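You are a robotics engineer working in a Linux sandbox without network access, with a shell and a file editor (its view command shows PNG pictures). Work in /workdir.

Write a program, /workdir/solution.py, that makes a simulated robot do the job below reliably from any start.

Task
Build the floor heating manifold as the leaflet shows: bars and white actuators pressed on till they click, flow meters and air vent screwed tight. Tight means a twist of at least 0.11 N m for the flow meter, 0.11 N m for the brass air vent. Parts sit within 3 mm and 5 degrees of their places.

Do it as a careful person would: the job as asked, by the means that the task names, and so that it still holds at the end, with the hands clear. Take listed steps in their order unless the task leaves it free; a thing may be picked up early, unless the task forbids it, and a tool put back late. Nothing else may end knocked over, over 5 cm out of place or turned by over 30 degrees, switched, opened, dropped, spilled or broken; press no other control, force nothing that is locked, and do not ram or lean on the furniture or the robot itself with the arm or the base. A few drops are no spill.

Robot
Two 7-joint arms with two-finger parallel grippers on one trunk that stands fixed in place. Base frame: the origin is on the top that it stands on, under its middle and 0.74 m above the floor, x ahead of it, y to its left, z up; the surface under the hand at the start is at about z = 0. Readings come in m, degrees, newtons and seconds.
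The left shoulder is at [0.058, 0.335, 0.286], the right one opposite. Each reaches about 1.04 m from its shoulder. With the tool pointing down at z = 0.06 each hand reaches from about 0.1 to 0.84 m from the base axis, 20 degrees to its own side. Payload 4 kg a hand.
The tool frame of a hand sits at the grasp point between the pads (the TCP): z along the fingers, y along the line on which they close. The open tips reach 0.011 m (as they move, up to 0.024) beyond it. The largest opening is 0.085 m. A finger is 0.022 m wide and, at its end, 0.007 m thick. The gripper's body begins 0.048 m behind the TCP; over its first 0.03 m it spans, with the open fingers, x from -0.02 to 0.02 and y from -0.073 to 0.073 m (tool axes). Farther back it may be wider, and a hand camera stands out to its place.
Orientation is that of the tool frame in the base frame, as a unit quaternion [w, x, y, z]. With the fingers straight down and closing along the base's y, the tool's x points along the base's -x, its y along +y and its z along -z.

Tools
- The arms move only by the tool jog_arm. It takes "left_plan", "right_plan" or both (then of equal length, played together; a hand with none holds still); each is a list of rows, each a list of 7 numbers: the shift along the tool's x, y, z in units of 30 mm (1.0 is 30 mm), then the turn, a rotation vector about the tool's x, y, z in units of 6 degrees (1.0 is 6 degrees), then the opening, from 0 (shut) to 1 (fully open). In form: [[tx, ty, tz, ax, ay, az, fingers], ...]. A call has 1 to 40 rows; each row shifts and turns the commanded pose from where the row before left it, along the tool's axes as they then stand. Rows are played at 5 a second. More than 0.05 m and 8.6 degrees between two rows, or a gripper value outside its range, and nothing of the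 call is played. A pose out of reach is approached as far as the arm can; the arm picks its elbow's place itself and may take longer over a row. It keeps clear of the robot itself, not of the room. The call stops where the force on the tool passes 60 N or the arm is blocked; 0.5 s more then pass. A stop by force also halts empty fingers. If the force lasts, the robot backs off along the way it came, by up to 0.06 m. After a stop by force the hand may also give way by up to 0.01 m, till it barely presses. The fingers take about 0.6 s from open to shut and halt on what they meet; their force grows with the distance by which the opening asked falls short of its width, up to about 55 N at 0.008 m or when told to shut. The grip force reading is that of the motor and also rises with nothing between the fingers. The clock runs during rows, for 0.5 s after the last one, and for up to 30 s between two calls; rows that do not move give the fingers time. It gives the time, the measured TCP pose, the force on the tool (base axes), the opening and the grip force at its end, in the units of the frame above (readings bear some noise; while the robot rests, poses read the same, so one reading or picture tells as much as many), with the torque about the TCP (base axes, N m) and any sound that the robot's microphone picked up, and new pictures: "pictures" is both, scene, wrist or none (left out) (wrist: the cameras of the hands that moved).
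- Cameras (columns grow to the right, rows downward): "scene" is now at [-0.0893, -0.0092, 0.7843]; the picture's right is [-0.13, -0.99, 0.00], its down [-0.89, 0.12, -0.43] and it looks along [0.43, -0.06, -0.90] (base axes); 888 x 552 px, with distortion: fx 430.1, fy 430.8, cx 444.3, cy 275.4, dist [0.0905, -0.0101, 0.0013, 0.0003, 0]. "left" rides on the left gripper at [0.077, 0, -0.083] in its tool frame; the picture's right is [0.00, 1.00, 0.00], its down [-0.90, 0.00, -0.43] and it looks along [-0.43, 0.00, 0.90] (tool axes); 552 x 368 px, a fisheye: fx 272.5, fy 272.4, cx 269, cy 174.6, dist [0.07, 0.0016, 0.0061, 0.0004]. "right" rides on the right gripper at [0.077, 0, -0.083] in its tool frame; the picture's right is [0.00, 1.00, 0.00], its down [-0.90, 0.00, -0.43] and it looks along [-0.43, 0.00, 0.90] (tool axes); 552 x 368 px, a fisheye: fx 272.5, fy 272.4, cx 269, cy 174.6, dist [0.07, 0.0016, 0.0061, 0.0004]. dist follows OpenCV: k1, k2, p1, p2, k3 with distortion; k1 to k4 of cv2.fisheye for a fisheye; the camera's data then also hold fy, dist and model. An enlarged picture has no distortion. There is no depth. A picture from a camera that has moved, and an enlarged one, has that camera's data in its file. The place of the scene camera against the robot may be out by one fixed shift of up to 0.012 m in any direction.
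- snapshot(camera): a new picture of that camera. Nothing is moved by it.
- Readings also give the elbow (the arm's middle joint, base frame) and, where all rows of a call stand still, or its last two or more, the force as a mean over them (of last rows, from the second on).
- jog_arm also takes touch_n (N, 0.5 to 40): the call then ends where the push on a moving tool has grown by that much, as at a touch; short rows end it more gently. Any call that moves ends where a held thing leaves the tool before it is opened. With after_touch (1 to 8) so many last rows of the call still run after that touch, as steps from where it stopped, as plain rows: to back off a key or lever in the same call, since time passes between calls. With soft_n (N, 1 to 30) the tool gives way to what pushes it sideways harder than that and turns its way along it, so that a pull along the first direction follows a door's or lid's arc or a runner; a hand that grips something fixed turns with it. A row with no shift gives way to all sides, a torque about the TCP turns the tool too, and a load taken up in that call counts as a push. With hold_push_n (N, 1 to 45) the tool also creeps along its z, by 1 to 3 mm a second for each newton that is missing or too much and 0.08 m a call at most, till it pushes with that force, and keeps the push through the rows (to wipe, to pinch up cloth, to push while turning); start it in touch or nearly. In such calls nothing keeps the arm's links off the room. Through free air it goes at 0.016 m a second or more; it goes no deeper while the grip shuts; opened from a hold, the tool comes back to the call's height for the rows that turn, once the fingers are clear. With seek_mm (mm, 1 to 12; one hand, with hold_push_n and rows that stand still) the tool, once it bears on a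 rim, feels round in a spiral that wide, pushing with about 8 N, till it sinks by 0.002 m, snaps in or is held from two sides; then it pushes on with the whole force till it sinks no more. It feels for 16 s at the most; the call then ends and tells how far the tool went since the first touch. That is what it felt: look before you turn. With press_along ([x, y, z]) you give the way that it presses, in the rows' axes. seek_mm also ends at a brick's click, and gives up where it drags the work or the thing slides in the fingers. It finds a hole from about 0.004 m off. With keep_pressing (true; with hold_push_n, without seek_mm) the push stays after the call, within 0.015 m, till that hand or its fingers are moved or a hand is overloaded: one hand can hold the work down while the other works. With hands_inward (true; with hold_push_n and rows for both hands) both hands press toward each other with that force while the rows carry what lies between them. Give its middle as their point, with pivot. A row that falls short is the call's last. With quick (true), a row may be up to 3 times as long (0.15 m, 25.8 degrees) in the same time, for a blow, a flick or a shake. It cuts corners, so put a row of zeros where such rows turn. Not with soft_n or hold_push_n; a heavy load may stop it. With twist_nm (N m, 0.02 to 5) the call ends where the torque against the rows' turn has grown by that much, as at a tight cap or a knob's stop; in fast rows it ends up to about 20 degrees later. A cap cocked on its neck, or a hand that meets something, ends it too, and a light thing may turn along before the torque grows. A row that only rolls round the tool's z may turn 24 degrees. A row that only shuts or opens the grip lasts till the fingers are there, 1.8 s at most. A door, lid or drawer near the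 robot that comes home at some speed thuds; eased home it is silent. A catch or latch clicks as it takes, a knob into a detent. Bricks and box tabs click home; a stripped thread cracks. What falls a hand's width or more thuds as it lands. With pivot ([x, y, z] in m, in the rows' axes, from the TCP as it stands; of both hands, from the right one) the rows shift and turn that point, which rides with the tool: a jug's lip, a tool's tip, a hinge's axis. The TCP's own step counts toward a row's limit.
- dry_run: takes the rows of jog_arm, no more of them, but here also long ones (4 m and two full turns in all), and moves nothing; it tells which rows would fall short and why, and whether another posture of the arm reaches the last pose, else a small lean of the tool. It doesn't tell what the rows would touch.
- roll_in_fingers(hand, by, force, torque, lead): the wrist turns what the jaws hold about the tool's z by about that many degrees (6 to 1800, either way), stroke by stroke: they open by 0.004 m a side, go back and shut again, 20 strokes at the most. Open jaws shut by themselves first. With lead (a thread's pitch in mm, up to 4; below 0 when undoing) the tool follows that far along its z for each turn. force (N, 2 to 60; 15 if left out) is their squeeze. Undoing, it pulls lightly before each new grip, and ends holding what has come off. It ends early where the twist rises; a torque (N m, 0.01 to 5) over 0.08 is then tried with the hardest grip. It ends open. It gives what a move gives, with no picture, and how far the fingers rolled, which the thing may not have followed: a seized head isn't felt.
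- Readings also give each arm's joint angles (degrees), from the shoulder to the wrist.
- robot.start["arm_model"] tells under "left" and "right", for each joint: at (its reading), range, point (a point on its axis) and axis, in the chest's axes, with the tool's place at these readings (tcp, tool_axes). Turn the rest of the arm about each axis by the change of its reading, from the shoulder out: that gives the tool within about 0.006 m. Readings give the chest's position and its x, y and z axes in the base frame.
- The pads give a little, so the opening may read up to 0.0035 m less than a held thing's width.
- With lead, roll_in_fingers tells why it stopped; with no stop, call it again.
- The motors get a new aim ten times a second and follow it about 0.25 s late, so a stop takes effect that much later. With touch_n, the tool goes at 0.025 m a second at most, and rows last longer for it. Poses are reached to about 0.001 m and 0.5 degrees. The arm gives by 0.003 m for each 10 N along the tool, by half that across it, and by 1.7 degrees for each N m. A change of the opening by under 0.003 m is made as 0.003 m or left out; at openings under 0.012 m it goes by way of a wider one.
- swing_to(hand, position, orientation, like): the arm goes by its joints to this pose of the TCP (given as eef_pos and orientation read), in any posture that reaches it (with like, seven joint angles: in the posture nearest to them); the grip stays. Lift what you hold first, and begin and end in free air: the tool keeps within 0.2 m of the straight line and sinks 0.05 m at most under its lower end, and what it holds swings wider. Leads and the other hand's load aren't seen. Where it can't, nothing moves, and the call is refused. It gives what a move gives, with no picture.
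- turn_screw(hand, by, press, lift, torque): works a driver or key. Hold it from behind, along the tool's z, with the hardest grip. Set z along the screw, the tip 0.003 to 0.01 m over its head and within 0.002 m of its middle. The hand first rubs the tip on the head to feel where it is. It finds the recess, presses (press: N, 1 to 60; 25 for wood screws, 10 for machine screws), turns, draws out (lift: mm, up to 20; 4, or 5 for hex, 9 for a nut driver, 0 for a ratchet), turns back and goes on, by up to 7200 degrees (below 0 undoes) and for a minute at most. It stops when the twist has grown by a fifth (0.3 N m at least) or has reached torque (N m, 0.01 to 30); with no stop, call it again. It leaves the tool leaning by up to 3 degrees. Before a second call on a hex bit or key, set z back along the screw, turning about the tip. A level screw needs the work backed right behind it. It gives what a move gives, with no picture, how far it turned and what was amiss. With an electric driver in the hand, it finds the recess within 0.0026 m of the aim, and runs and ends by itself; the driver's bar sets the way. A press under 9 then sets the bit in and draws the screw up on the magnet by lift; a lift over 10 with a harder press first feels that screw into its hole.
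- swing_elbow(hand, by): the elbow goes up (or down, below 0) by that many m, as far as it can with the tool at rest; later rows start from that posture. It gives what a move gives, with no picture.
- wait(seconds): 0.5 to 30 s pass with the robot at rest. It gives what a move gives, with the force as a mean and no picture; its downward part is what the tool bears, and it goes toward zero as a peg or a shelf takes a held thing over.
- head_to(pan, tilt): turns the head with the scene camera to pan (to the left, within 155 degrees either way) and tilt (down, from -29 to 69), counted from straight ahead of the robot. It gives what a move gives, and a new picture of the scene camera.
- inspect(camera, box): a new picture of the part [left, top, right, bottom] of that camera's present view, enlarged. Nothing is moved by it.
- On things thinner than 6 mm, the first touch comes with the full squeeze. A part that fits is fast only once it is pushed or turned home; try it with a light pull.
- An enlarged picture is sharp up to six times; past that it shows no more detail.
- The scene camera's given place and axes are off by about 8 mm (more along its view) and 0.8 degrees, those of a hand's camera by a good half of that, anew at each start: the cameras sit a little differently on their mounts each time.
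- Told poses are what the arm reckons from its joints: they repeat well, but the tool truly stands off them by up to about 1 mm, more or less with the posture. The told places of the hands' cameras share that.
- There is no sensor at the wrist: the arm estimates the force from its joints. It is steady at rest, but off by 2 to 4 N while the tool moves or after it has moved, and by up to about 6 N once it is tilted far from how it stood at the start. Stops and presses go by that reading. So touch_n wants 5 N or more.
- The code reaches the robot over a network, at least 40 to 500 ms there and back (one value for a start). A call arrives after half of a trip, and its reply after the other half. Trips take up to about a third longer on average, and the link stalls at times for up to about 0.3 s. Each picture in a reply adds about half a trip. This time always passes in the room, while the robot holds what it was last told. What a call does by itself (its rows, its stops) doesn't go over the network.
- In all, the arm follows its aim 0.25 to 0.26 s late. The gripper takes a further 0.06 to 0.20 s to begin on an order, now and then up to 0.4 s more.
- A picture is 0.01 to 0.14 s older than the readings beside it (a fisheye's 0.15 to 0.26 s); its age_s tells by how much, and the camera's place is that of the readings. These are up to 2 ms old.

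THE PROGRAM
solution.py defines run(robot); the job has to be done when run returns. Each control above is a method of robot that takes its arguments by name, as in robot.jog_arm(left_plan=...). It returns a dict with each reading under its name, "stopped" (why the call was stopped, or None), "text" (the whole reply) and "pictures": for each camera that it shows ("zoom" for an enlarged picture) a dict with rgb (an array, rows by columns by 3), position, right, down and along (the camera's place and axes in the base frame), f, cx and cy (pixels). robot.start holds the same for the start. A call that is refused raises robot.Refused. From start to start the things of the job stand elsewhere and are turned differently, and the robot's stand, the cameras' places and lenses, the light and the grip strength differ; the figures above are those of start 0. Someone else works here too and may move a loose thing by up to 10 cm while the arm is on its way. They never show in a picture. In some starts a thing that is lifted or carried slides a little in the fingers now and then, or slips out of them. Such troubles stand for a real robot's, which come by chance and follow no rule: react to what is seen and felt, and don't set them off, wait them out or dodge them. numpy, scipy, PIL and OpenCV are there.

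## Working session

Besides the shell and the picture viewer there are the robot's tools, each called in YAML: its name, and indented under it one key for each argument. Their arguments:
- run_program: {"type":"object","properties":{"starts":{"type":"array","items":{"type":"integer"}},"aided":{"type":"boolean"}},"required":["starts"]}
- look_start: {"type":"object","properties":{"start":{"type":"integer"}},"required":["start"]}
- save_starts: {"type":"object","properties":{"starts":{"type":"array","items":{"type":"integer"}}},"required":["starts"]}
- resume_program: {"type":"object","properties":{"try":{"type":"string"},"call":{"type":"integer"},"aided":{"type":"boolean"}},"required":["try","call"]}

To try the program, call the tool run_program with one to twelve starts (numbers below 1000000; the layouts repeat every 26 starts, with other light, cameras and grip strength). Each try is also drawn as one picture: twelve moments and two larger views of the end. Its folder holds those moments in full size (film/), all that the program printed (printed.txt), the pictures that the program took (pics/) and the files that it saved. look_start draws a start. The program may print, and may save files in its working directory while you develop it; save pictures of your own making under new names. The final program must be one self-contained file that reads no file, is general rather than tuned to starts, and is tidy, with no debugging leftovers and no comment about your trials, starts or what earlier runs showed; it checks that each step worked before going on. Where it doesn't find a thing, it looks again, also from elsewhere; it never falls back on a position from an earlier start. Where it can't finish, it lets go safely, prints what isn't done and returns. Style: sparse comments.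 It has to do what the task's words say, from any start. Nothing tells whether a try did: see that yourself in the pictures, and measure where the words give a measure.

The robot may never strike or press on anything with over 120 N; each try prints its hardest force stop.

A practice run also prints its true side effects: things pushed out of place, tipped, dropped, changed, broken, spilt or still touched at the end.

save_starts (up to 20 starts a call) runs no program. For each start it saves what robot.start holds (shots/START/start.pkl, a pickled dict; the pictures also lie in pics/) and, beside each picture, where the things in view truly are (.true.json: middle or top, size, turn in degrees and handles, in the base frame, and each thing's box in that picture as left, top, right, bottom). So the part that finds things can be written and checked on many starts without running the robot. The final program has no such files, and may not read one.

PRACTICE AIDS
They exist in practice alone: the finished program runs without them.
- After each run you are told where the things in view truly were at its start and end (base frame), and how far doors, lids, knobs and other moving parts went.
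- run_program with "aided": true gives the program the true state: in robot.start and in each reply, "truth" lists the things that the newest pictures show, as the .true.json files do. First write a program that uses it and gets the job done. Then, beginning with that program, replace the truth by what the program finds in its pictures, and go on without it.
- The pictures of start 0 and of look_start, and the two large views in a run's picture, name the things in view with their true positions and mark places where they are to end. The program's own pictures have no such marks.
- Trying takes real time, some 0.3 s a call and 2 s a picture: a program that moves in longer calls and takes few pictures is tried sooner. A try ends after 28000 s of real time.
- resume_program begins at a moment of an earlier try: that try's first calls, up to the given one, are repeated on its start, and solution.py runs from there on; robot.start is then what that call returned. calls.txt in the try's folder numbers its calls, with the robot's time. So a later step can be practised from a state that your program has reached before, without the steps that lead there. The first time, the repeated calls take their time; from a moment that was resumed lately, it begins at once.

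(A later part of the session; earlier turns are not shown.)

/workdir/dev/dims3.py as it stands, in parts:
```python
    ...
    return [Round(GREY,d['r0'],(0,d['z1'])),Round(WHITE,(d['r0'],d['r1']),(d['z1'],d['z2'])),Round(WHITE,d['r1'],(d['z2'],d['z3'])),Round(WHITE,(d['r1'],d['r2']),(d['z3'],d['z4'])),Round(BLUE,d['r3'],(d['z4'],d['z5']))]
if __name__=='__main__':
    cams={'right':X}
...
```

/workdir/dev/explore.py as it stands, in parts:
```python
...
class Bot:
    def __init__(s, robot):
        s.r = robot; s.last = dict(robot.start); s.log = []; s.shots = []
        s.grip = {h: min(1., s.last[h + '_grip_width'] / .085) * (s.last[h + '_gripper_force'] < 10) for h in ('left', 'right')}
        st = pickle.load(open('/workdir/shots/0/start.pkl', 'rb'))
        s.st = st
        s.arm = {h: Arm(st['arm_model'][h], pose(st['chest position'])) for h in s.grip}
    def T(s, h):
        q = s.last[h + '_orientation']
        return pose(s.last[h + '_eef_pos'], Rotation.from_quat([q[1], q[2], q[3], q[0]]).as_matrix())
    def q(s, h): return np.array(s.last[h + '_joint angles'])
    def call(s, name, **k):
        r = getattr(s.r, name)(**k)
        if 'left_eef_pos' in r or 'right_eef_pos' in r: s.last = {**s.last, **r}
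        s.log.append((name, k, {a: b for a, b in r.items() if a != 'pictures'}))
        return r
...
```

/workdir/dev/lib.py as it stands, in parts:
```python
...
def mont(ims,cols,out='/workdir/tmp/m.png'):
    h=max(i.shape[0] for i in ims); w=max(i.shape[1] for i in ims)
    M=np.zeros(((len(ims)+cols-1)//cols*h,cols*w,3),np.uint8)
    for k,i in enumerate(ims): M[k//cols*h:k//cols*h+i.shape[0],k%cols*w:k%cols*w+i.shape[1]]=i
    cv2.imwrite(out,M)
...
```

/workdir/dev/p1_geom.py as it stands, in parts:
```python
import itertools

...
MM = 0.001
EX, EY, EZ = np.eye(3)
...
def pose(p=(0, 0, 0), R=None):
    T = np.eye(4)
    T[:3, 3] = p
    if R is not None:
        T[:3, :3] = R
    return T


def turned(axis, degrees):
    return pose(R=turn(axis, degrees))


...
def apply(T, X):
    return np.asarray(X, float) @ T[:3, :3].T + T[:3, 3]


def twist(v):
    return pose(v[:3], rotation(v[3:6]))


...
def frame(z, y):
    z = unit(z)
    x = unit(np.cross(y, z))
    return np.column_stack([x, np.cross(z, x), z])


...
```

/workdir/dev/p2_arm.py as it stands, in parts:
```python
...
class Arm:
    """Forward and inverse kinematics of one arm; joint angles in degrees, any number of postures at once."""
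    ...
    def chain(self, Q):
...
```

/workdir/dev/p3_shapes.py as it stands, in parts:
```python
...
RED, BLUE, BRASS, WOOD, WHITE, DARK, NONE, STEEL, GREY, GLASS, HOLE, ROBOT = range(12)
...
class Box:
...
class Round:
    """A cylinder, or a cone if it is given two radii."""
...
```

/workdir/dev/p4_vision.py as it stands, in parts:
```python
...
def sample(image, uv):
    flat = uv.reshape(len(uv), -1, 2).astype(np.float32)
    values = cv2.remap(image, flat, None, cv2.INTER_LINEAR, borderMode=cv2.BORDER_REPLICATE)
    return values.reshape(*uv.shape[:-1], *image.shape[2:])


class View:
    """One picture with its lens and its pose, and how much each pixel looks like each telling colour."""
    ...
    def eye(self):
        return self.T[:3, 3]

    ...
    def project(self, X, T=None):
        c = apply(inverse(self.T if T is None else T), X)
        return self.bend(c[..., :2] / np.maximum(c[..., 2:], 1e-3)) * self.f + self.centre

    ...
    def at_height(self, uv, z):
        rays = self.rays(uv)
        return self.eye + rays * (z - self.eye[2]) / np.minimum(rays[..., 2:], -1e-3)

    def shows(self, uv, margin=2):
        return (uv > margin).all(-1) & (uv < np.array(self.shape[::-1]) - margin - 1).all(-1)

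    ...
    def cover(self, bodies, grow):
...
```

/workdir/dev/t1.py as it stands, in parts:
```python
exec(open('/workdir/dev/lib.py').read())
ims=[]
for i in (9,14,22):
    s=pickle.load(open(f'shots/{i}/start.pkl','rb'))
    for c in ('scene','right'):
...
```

View /workdir/tmp/m.png

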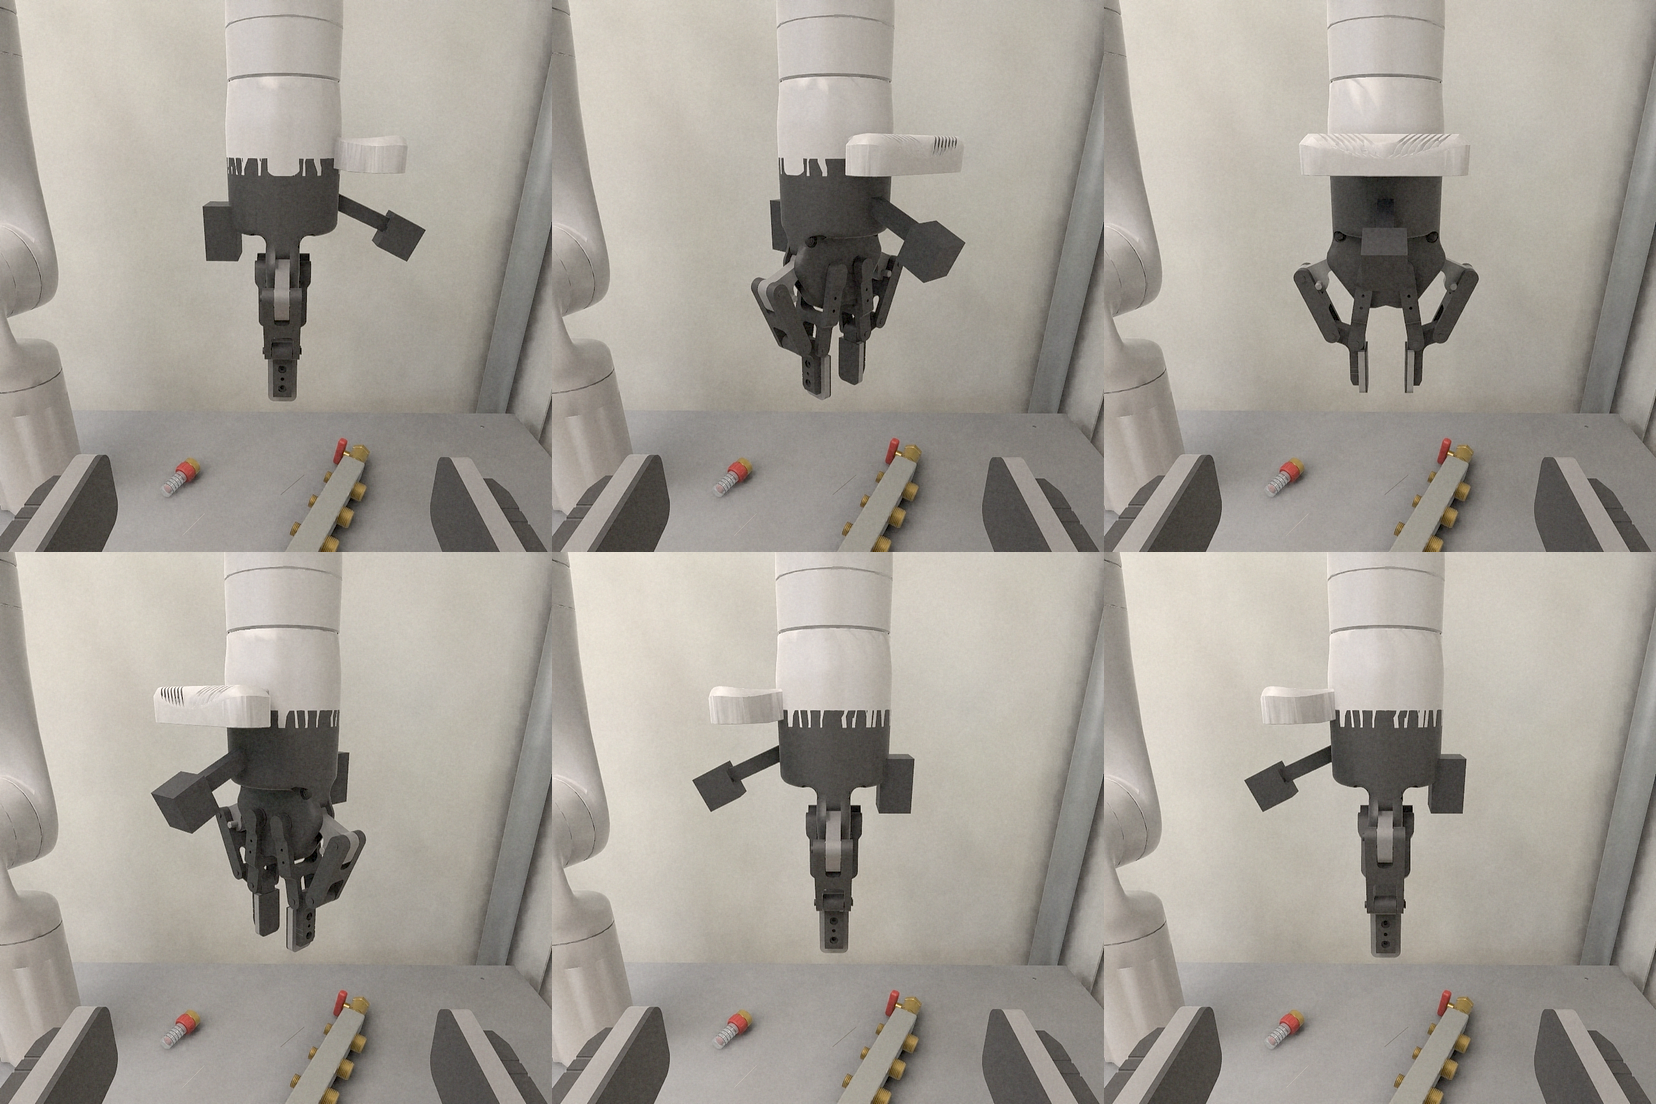

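View /workdir/tmp/m2.png

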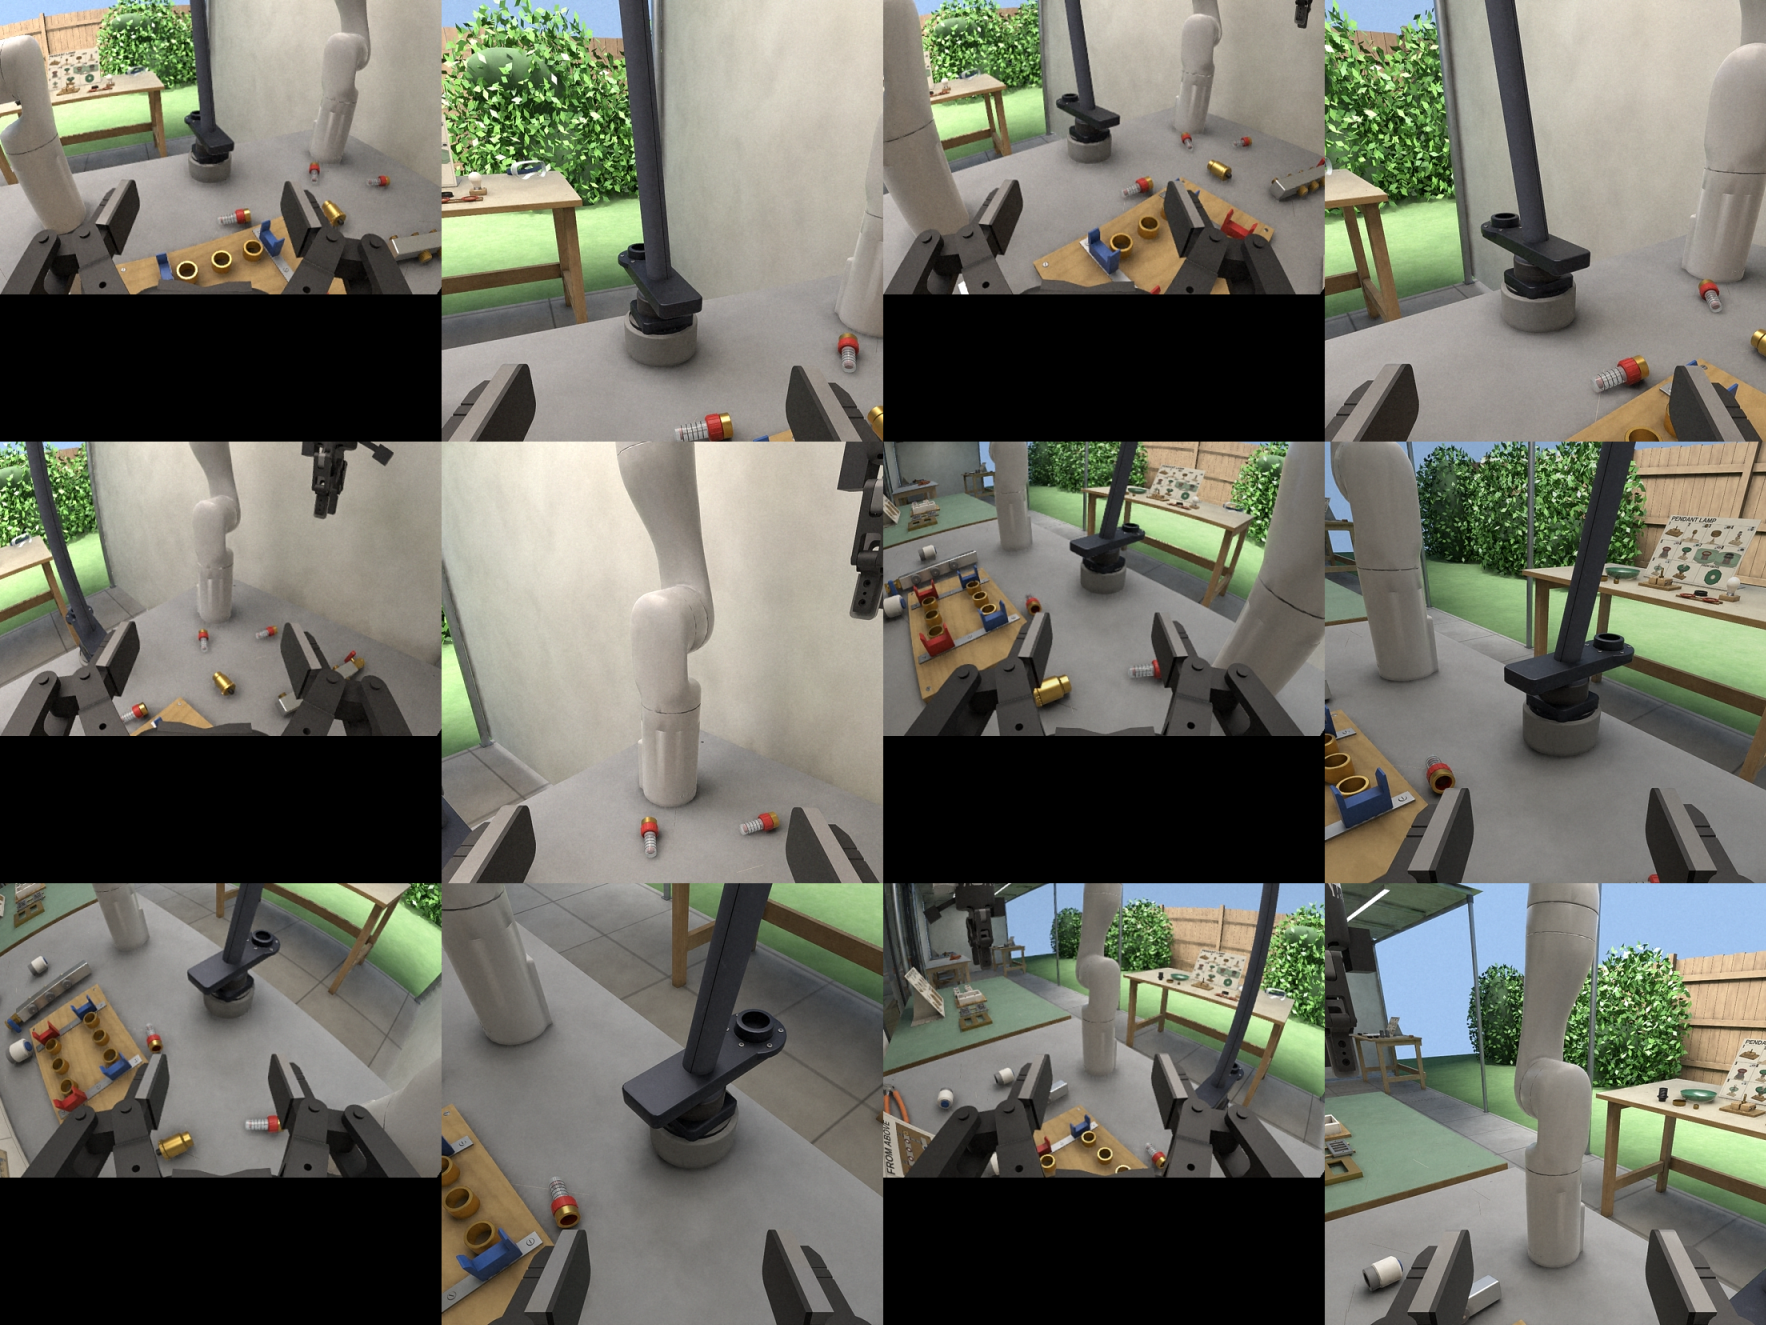

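```bash
cd /workdir; cat > dev/t2.py <<'E'
exec(open('/workdir/dev/lib.py').read())
log,shots=pickle.load(open('runs/012_start0/data.pkl','rb'))
X={'right':twist(np.r_[np.array([3.87,-0.86,-4.89])*1e-3,np.radians([0.43,-0.26,-0.12])]),'left':twist(np.r_[np.array([-1.5,-1.1,-.9])*1e-3,np.radians([-.6,-.2,-.1])]),'scene':np.eye(4)}
def ortho(s,T,ax,a,b,px,lines):
    v=View(s,X[s['cam']]);A,B=np.meshgrid(np.arange(*a,px),np.arange(b[0],b[1],px*np.sign(b[1]-b[0])))
    P=A[...,None]*ax[0]+B[...,None]*ax[1]
    uv=v.project(apply(T,P*1e-3)).astype(np.float32)
    im=cv2.remap(s['rgb'],uv,None,cv2.INTER_CUBIC)[:,:,::-1];im=(255*(im/255.)**.6).astype(np.uint8)
    for k in range(-1000,1000,lines):
        u=int((k-a[0])/px);cv2.line(im,(u,0),(u,2000),(0,0,255) if k==0 else (0,160,0),1);cv2.putText(im,str(k),(u+1,10),0,.3,(255,0,0))
        u=int((k-b[0])/px*np.sign(b[1]-b[0]));cv2.line(im,(0,u),(2000,u),(0,0,255) if k==0 else (0,160,0),1);cv2.putText(im,str(k),(0,u-1),0,.3,(255,0,0))
    return im
if __name__=='__main__':
    ims=[ortho(shots[0],shots[0]['tools']['left'],(EX,EZ),(-80,120),(-240,40),.4,20),ortho(shots[2],shots[2]['tools']['left'],(EY,EZ),(-90,90),(-240,40),.4,20),
     ortho(shots[15],np.eye(4),(EX,EZ),(-120,130),(300,-20),.5,20)]
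    mont(ims,3)
    v=View(shots[18]);print(v.at_height(np.array([[160,130],[62,552],[880,462],[685,90.]]),0))
    cv2.imwrite('tmp/m2.png',shots[18]['rgb'][:,:,::-1])
E
python3 dev/t2.py
```

```text
[[ 0.74  0.54  0.  ]
 [-0.08  0.55  0.  ]
 [-0.12 -0.69  0.  ]
 [ 0.71 -0.7   0.  ]]
```

View /workdir/tmp/m.png

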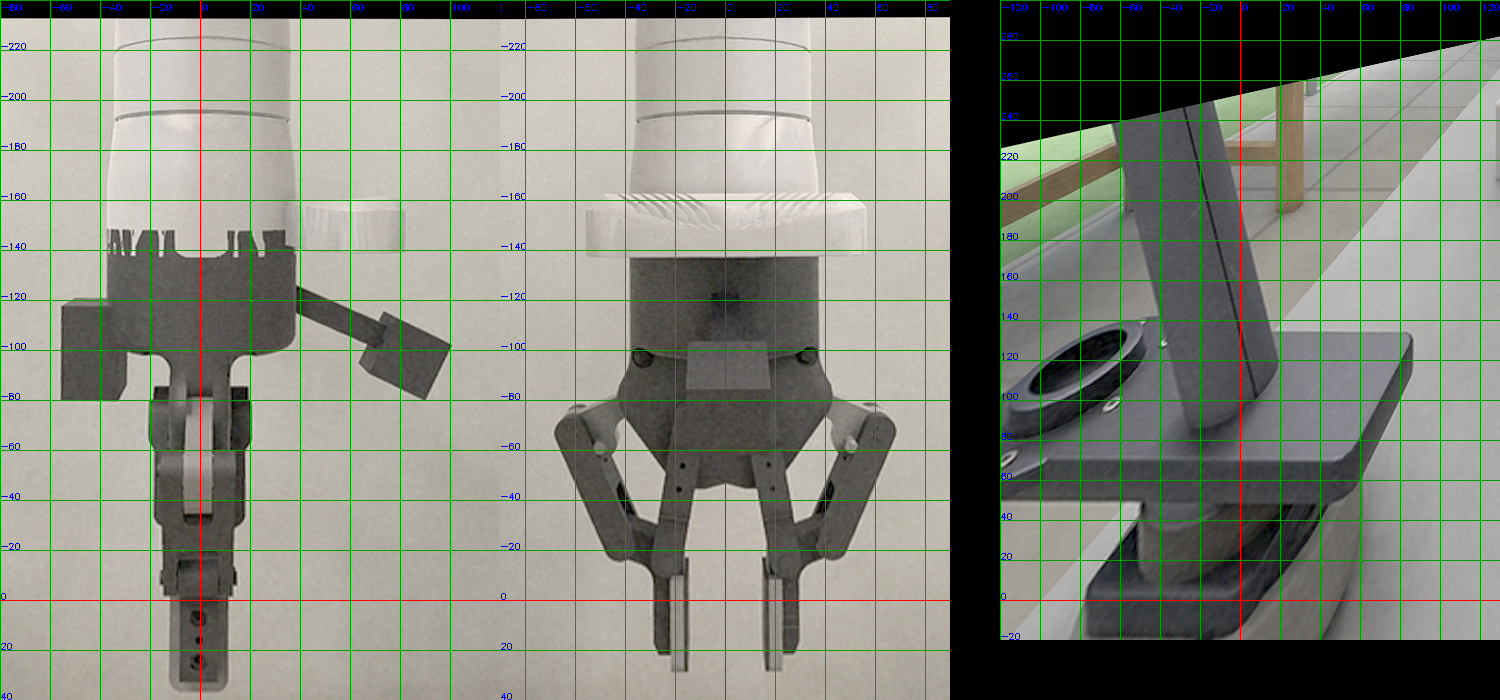

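View /workdir/tmp/m2.png

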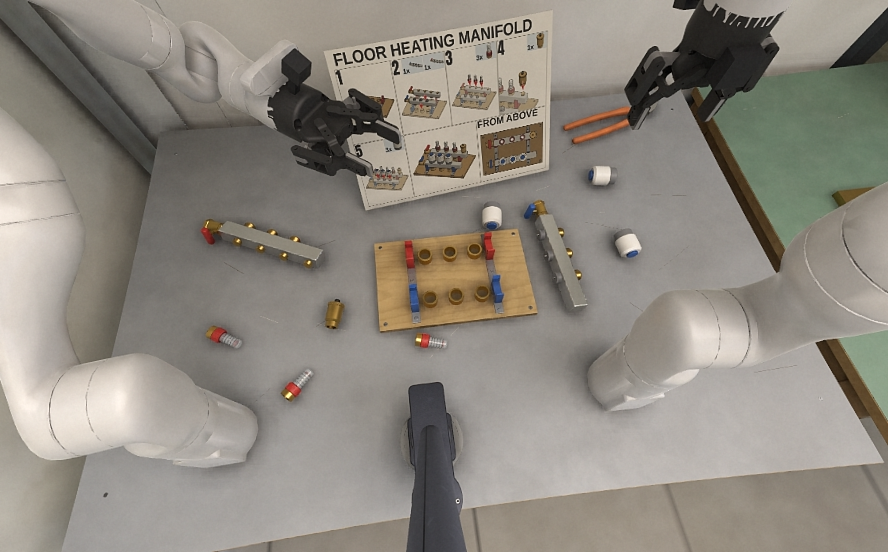

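```bash
cd /workdir
cat > dev/p2b_body.py <<'E'
E
rm dev/p2b_body.py
cat >> dev/p3_shapes.py <<'E'


def tips(width):
    """How far the finger tips reach beyond the TCP at this opening."""
    return np.sqrt(0.05715 ** 2 - (width / 2 - 0.0049) ** 2) - 0.03205


@functools.lru_cache(None)
def hand_solids(width_mm):
    w, tip = width_mm / 2, tips(width_mm * MM) / MM
    solids = [Box(ROBOT, (-20, 20), (-30, 30), (-70, -48)), Box(ROBOT, (-21, 21), (-70, 70), (-98, -70)),
              Round(ROBOT, 38, (-190, -98)), Box(ROBOT, (62, 101), (-15, 15), (-116, -79)),
              Box(ROBOT, (35, 83), (-47, 47), (-163, -137)), Box(ROBOT, (-56, -30), (-22, 22), (-121, -79))]
    for s in (-1, 1):
        solids += [Box(ROBOT, (-11, 11), (s * w, s * (w + 7)), (tip - 38, tip)),
                   Box(ROBOT, (-8, 8), (s * (w + 7), s * (w + 14)), (tip - 40, tip - 5)),
                   Box(ROBOT, (-19, 19), (s * w, s * (w + 14)), (-52, tip - 39)),
                   Box(ROBOT, (-14, 14), (s * (w + 14), s * (w + 36)), (tip - 60, tip - 41)),
                   Box(ROBOT, (-14, 14), (s * min(w + 25, 50), s * max(w + 36, 68)), (-72, tip - 58))]
    return solids


def limb(a, b, radius):
    return Round(ROBOT, radius, (-0.7 * radius, np.linalg.norm(b - a) / MM + 0.7 * radius), within=pose(a, frame(b - a, [0.3, 1, 0.1])))


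def mast_solids(pan):
    spin = turned(EZ, pan)
    return [Round(ROBOT, 48, (0, 90)), Box(ROBOT, (-100, 80), (-32, 32), (85, 115), spin),
            limb(*apply(spin, [[0, 0, 0.11], [-0.17, 0, 0.8]]), 26)]
E
sed -i 's/^import itertools$/import functools\nimport itertools/' dev/p1_geom.py
cat >> dev/p2_arm.py <<'E'

    def joints(self, Q):
        """The foot, shoulder, elbow, wrist and flange of each posture, and the tool's pose."""
        points, _, T = self.chain(Q)
        foot = np.broadcast_to(self.shoulder * [1, 1, 0], (len(Q), 3))
        return np.stack([foot, points[:, 1], points[:, 3], points[:, 5], T[:, :3, 3] - 0.19 * T[:, :3, 2]], 1), T
E
cat >> dev/p4_vision.py <<'E'


def left_edge(view):
    """The y of the table's left edge, the nearest long line that runs straight ahead; None if there is none."""
    x, y = np.meshgrid(np.arange(-0.05, 0.68, 0.005), np.arange(0.33, 0.85, 0.002))
    hidden = view.cover(view.robot, 8 * MM)
    steps = []
    for slant in np.radians([-1.5, -0.75, 0, 0.75, 1.5]):
        uv = view.project(np.stack([x, y + slant * (x - 0.3), 0 * x], -1))
        seen = view.shows(uv) & (sample(hidden.astype(np.float32), uv) == 0)
        colour, seen = sample(view.log, uv), seen[6:] & seen[:-6]
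        change = colour[6:] - colour[:-6]
        change = np.concatenate([change[..., 1:2], 3 * (change[..., :1] - change[..., 2:])], -1)
        steps.append([np.linalg.norm(np.median(row[ok], 0)) if ok.sum() > 40 else 0 for row, ok in zip(change, seen)])
    steps = np.max(steps, 0)
    if steps.max() < 0.04:
        return None
    first = np.argmax(steps > max(0.04, 0.4 * steps.max()))
    return y[3 + first + steps[first:first + 8].argmax(), 0]
E
cat > dev/t3.py <<'E'
exec(open('/workdir/dev/lib.py').read())
def tool(s,h):
    q=s[h+'_orientation'];return pose(s[h+'_eef_pos'],Rotation.from_quat([*q[1:],q[0]]).as_matrix())
def robot_bodies(s):
    B=[(mast_solids(s['head pan, tilt'][0]),np.eye(4))]
    for h in('left','right'):
        a=Arm(s['arm_model'][h],pose(s['chest position']));J,T=a.joints(np.array([s[h+'_joint angles']]))
        B+=[([limb(J[0,i],J[0,i+1],r) for i,r in enumerate((55,58,52,45))],np.eye(4)),(hand_solids(round(s[h+'_grip_width']*1000)),tool(s,h))]
    return B
if __name__=='__main__':
  ims=[]
  for i in range(26):
    s=pickle.load(open(f'shots/{i}/start.pkl','rb'));B=robot_bodies(s)
    v=View(s['pictures']['scene'],robot=B);e=left_edge(v)
    th=json.load(open(f'shots/{i}/pics/000_scene.true.json'))['things']
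    print(i,e and round(e,3),'leftmost',max(t['centre'][1]+(.12 if 'bar' in t['name'] else .03) for t in th if 'leaf' not in t['name']),'hand',s['left_eef_pos'][1],'elbow',s['left_elbow'][1])
    im=s['pictures']['scene']['rgb'][:,:,::-1].copy();m=v.cover(B,0);im[m]=im[m]*[1,.75,.75]
    if e:
        for p in v.project(np.array([[x,e,0] for x in np.arange(-.1,.75,.03)])): cv2.circle(im,tuple(p.astype(int)),2,(0,0,255),-1)
    cv2.putText(im,str(i),(5,25),0,1,(0,0,255),2)
    ims.append(cv2.resize(im,None,fx=.42,fy=.42,interpolation=cv2.INTER_AREA))
  mont(ims,5)
E
python3 dev/t3.py
```

```text
0 0.548 leftmost 0.412 hand 0.5261 elbow 0.345
1 0.544 leftmost 0.515 hand 0.4762 elbow 0.302
2 0.514 leftmost 0.404 hand 0.5224 elbow 0.3429
3 0.448 leftmost 0.185 hand 0.2016 elbow 0.3541
4 0.656 leftmost 0.618 hand 0.4902 elbow 0.3399
5 0.36 leftmost 0.271 hand 0.1867 elbow 0.3989
6 0.436 leftmost 0.368 hand 0.4078 elbow 0.3081
7 0.432 leftmost 0.33199999999999996 hand 0.3502 elbow 0.2398
8 0.424 leftmost 0.22599999999999998 hand 0.2206 elbow 0.412
9 0.43 leftmost 0.374 hand 0.4129 elbow 0.2568
10 0.446 leftmost 0.271 hand 0.3232 elbow 0.4511
11 0.552 leftmost 0.446 hand 0.4406 elbow 0.3321
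12 0.422 leftmost 0.23399999999999999 hand 0.3906 elbow 0.2361
13 0.428 leftmost 0.268 hand 0.2986 elbow 0.191
14 0.644 leftmost 0.532 hand 0.4667 elbow 0.325
15 0.446 leftmost 0.28 hand 0.1724 elbow 0.3399
16 0.396 leftmost 0.269 hand 0.3259 elbow 0.2279
17 0.546 leftmost 0.437 hand 0.3797 elbow 0.2781
18 0.364 leftmost 0.244 hand 0.1724 elbow 0.344
19 0.432 leftmost 0.33099999999999996 hand 0.2384 elbow 0.378
20 0.67 leftmost 0.646 hand 0.5048 elbow 0.3169
21 0.444 leftmost 0.219 hand 0.2146 elbow 0.4501
22 0.414 leftmost 0.221 hand 0.1137 elbow 0.3079
23 0.44 leftmost 0.305 hand 0.251 elbow 0.353
24 0.7 leftmost 0.5630000000000001 hand 0.5692 elbow 0.3681
25 0.42 leftmost 0.311 hand 0.3984 elbow 0.2621
```

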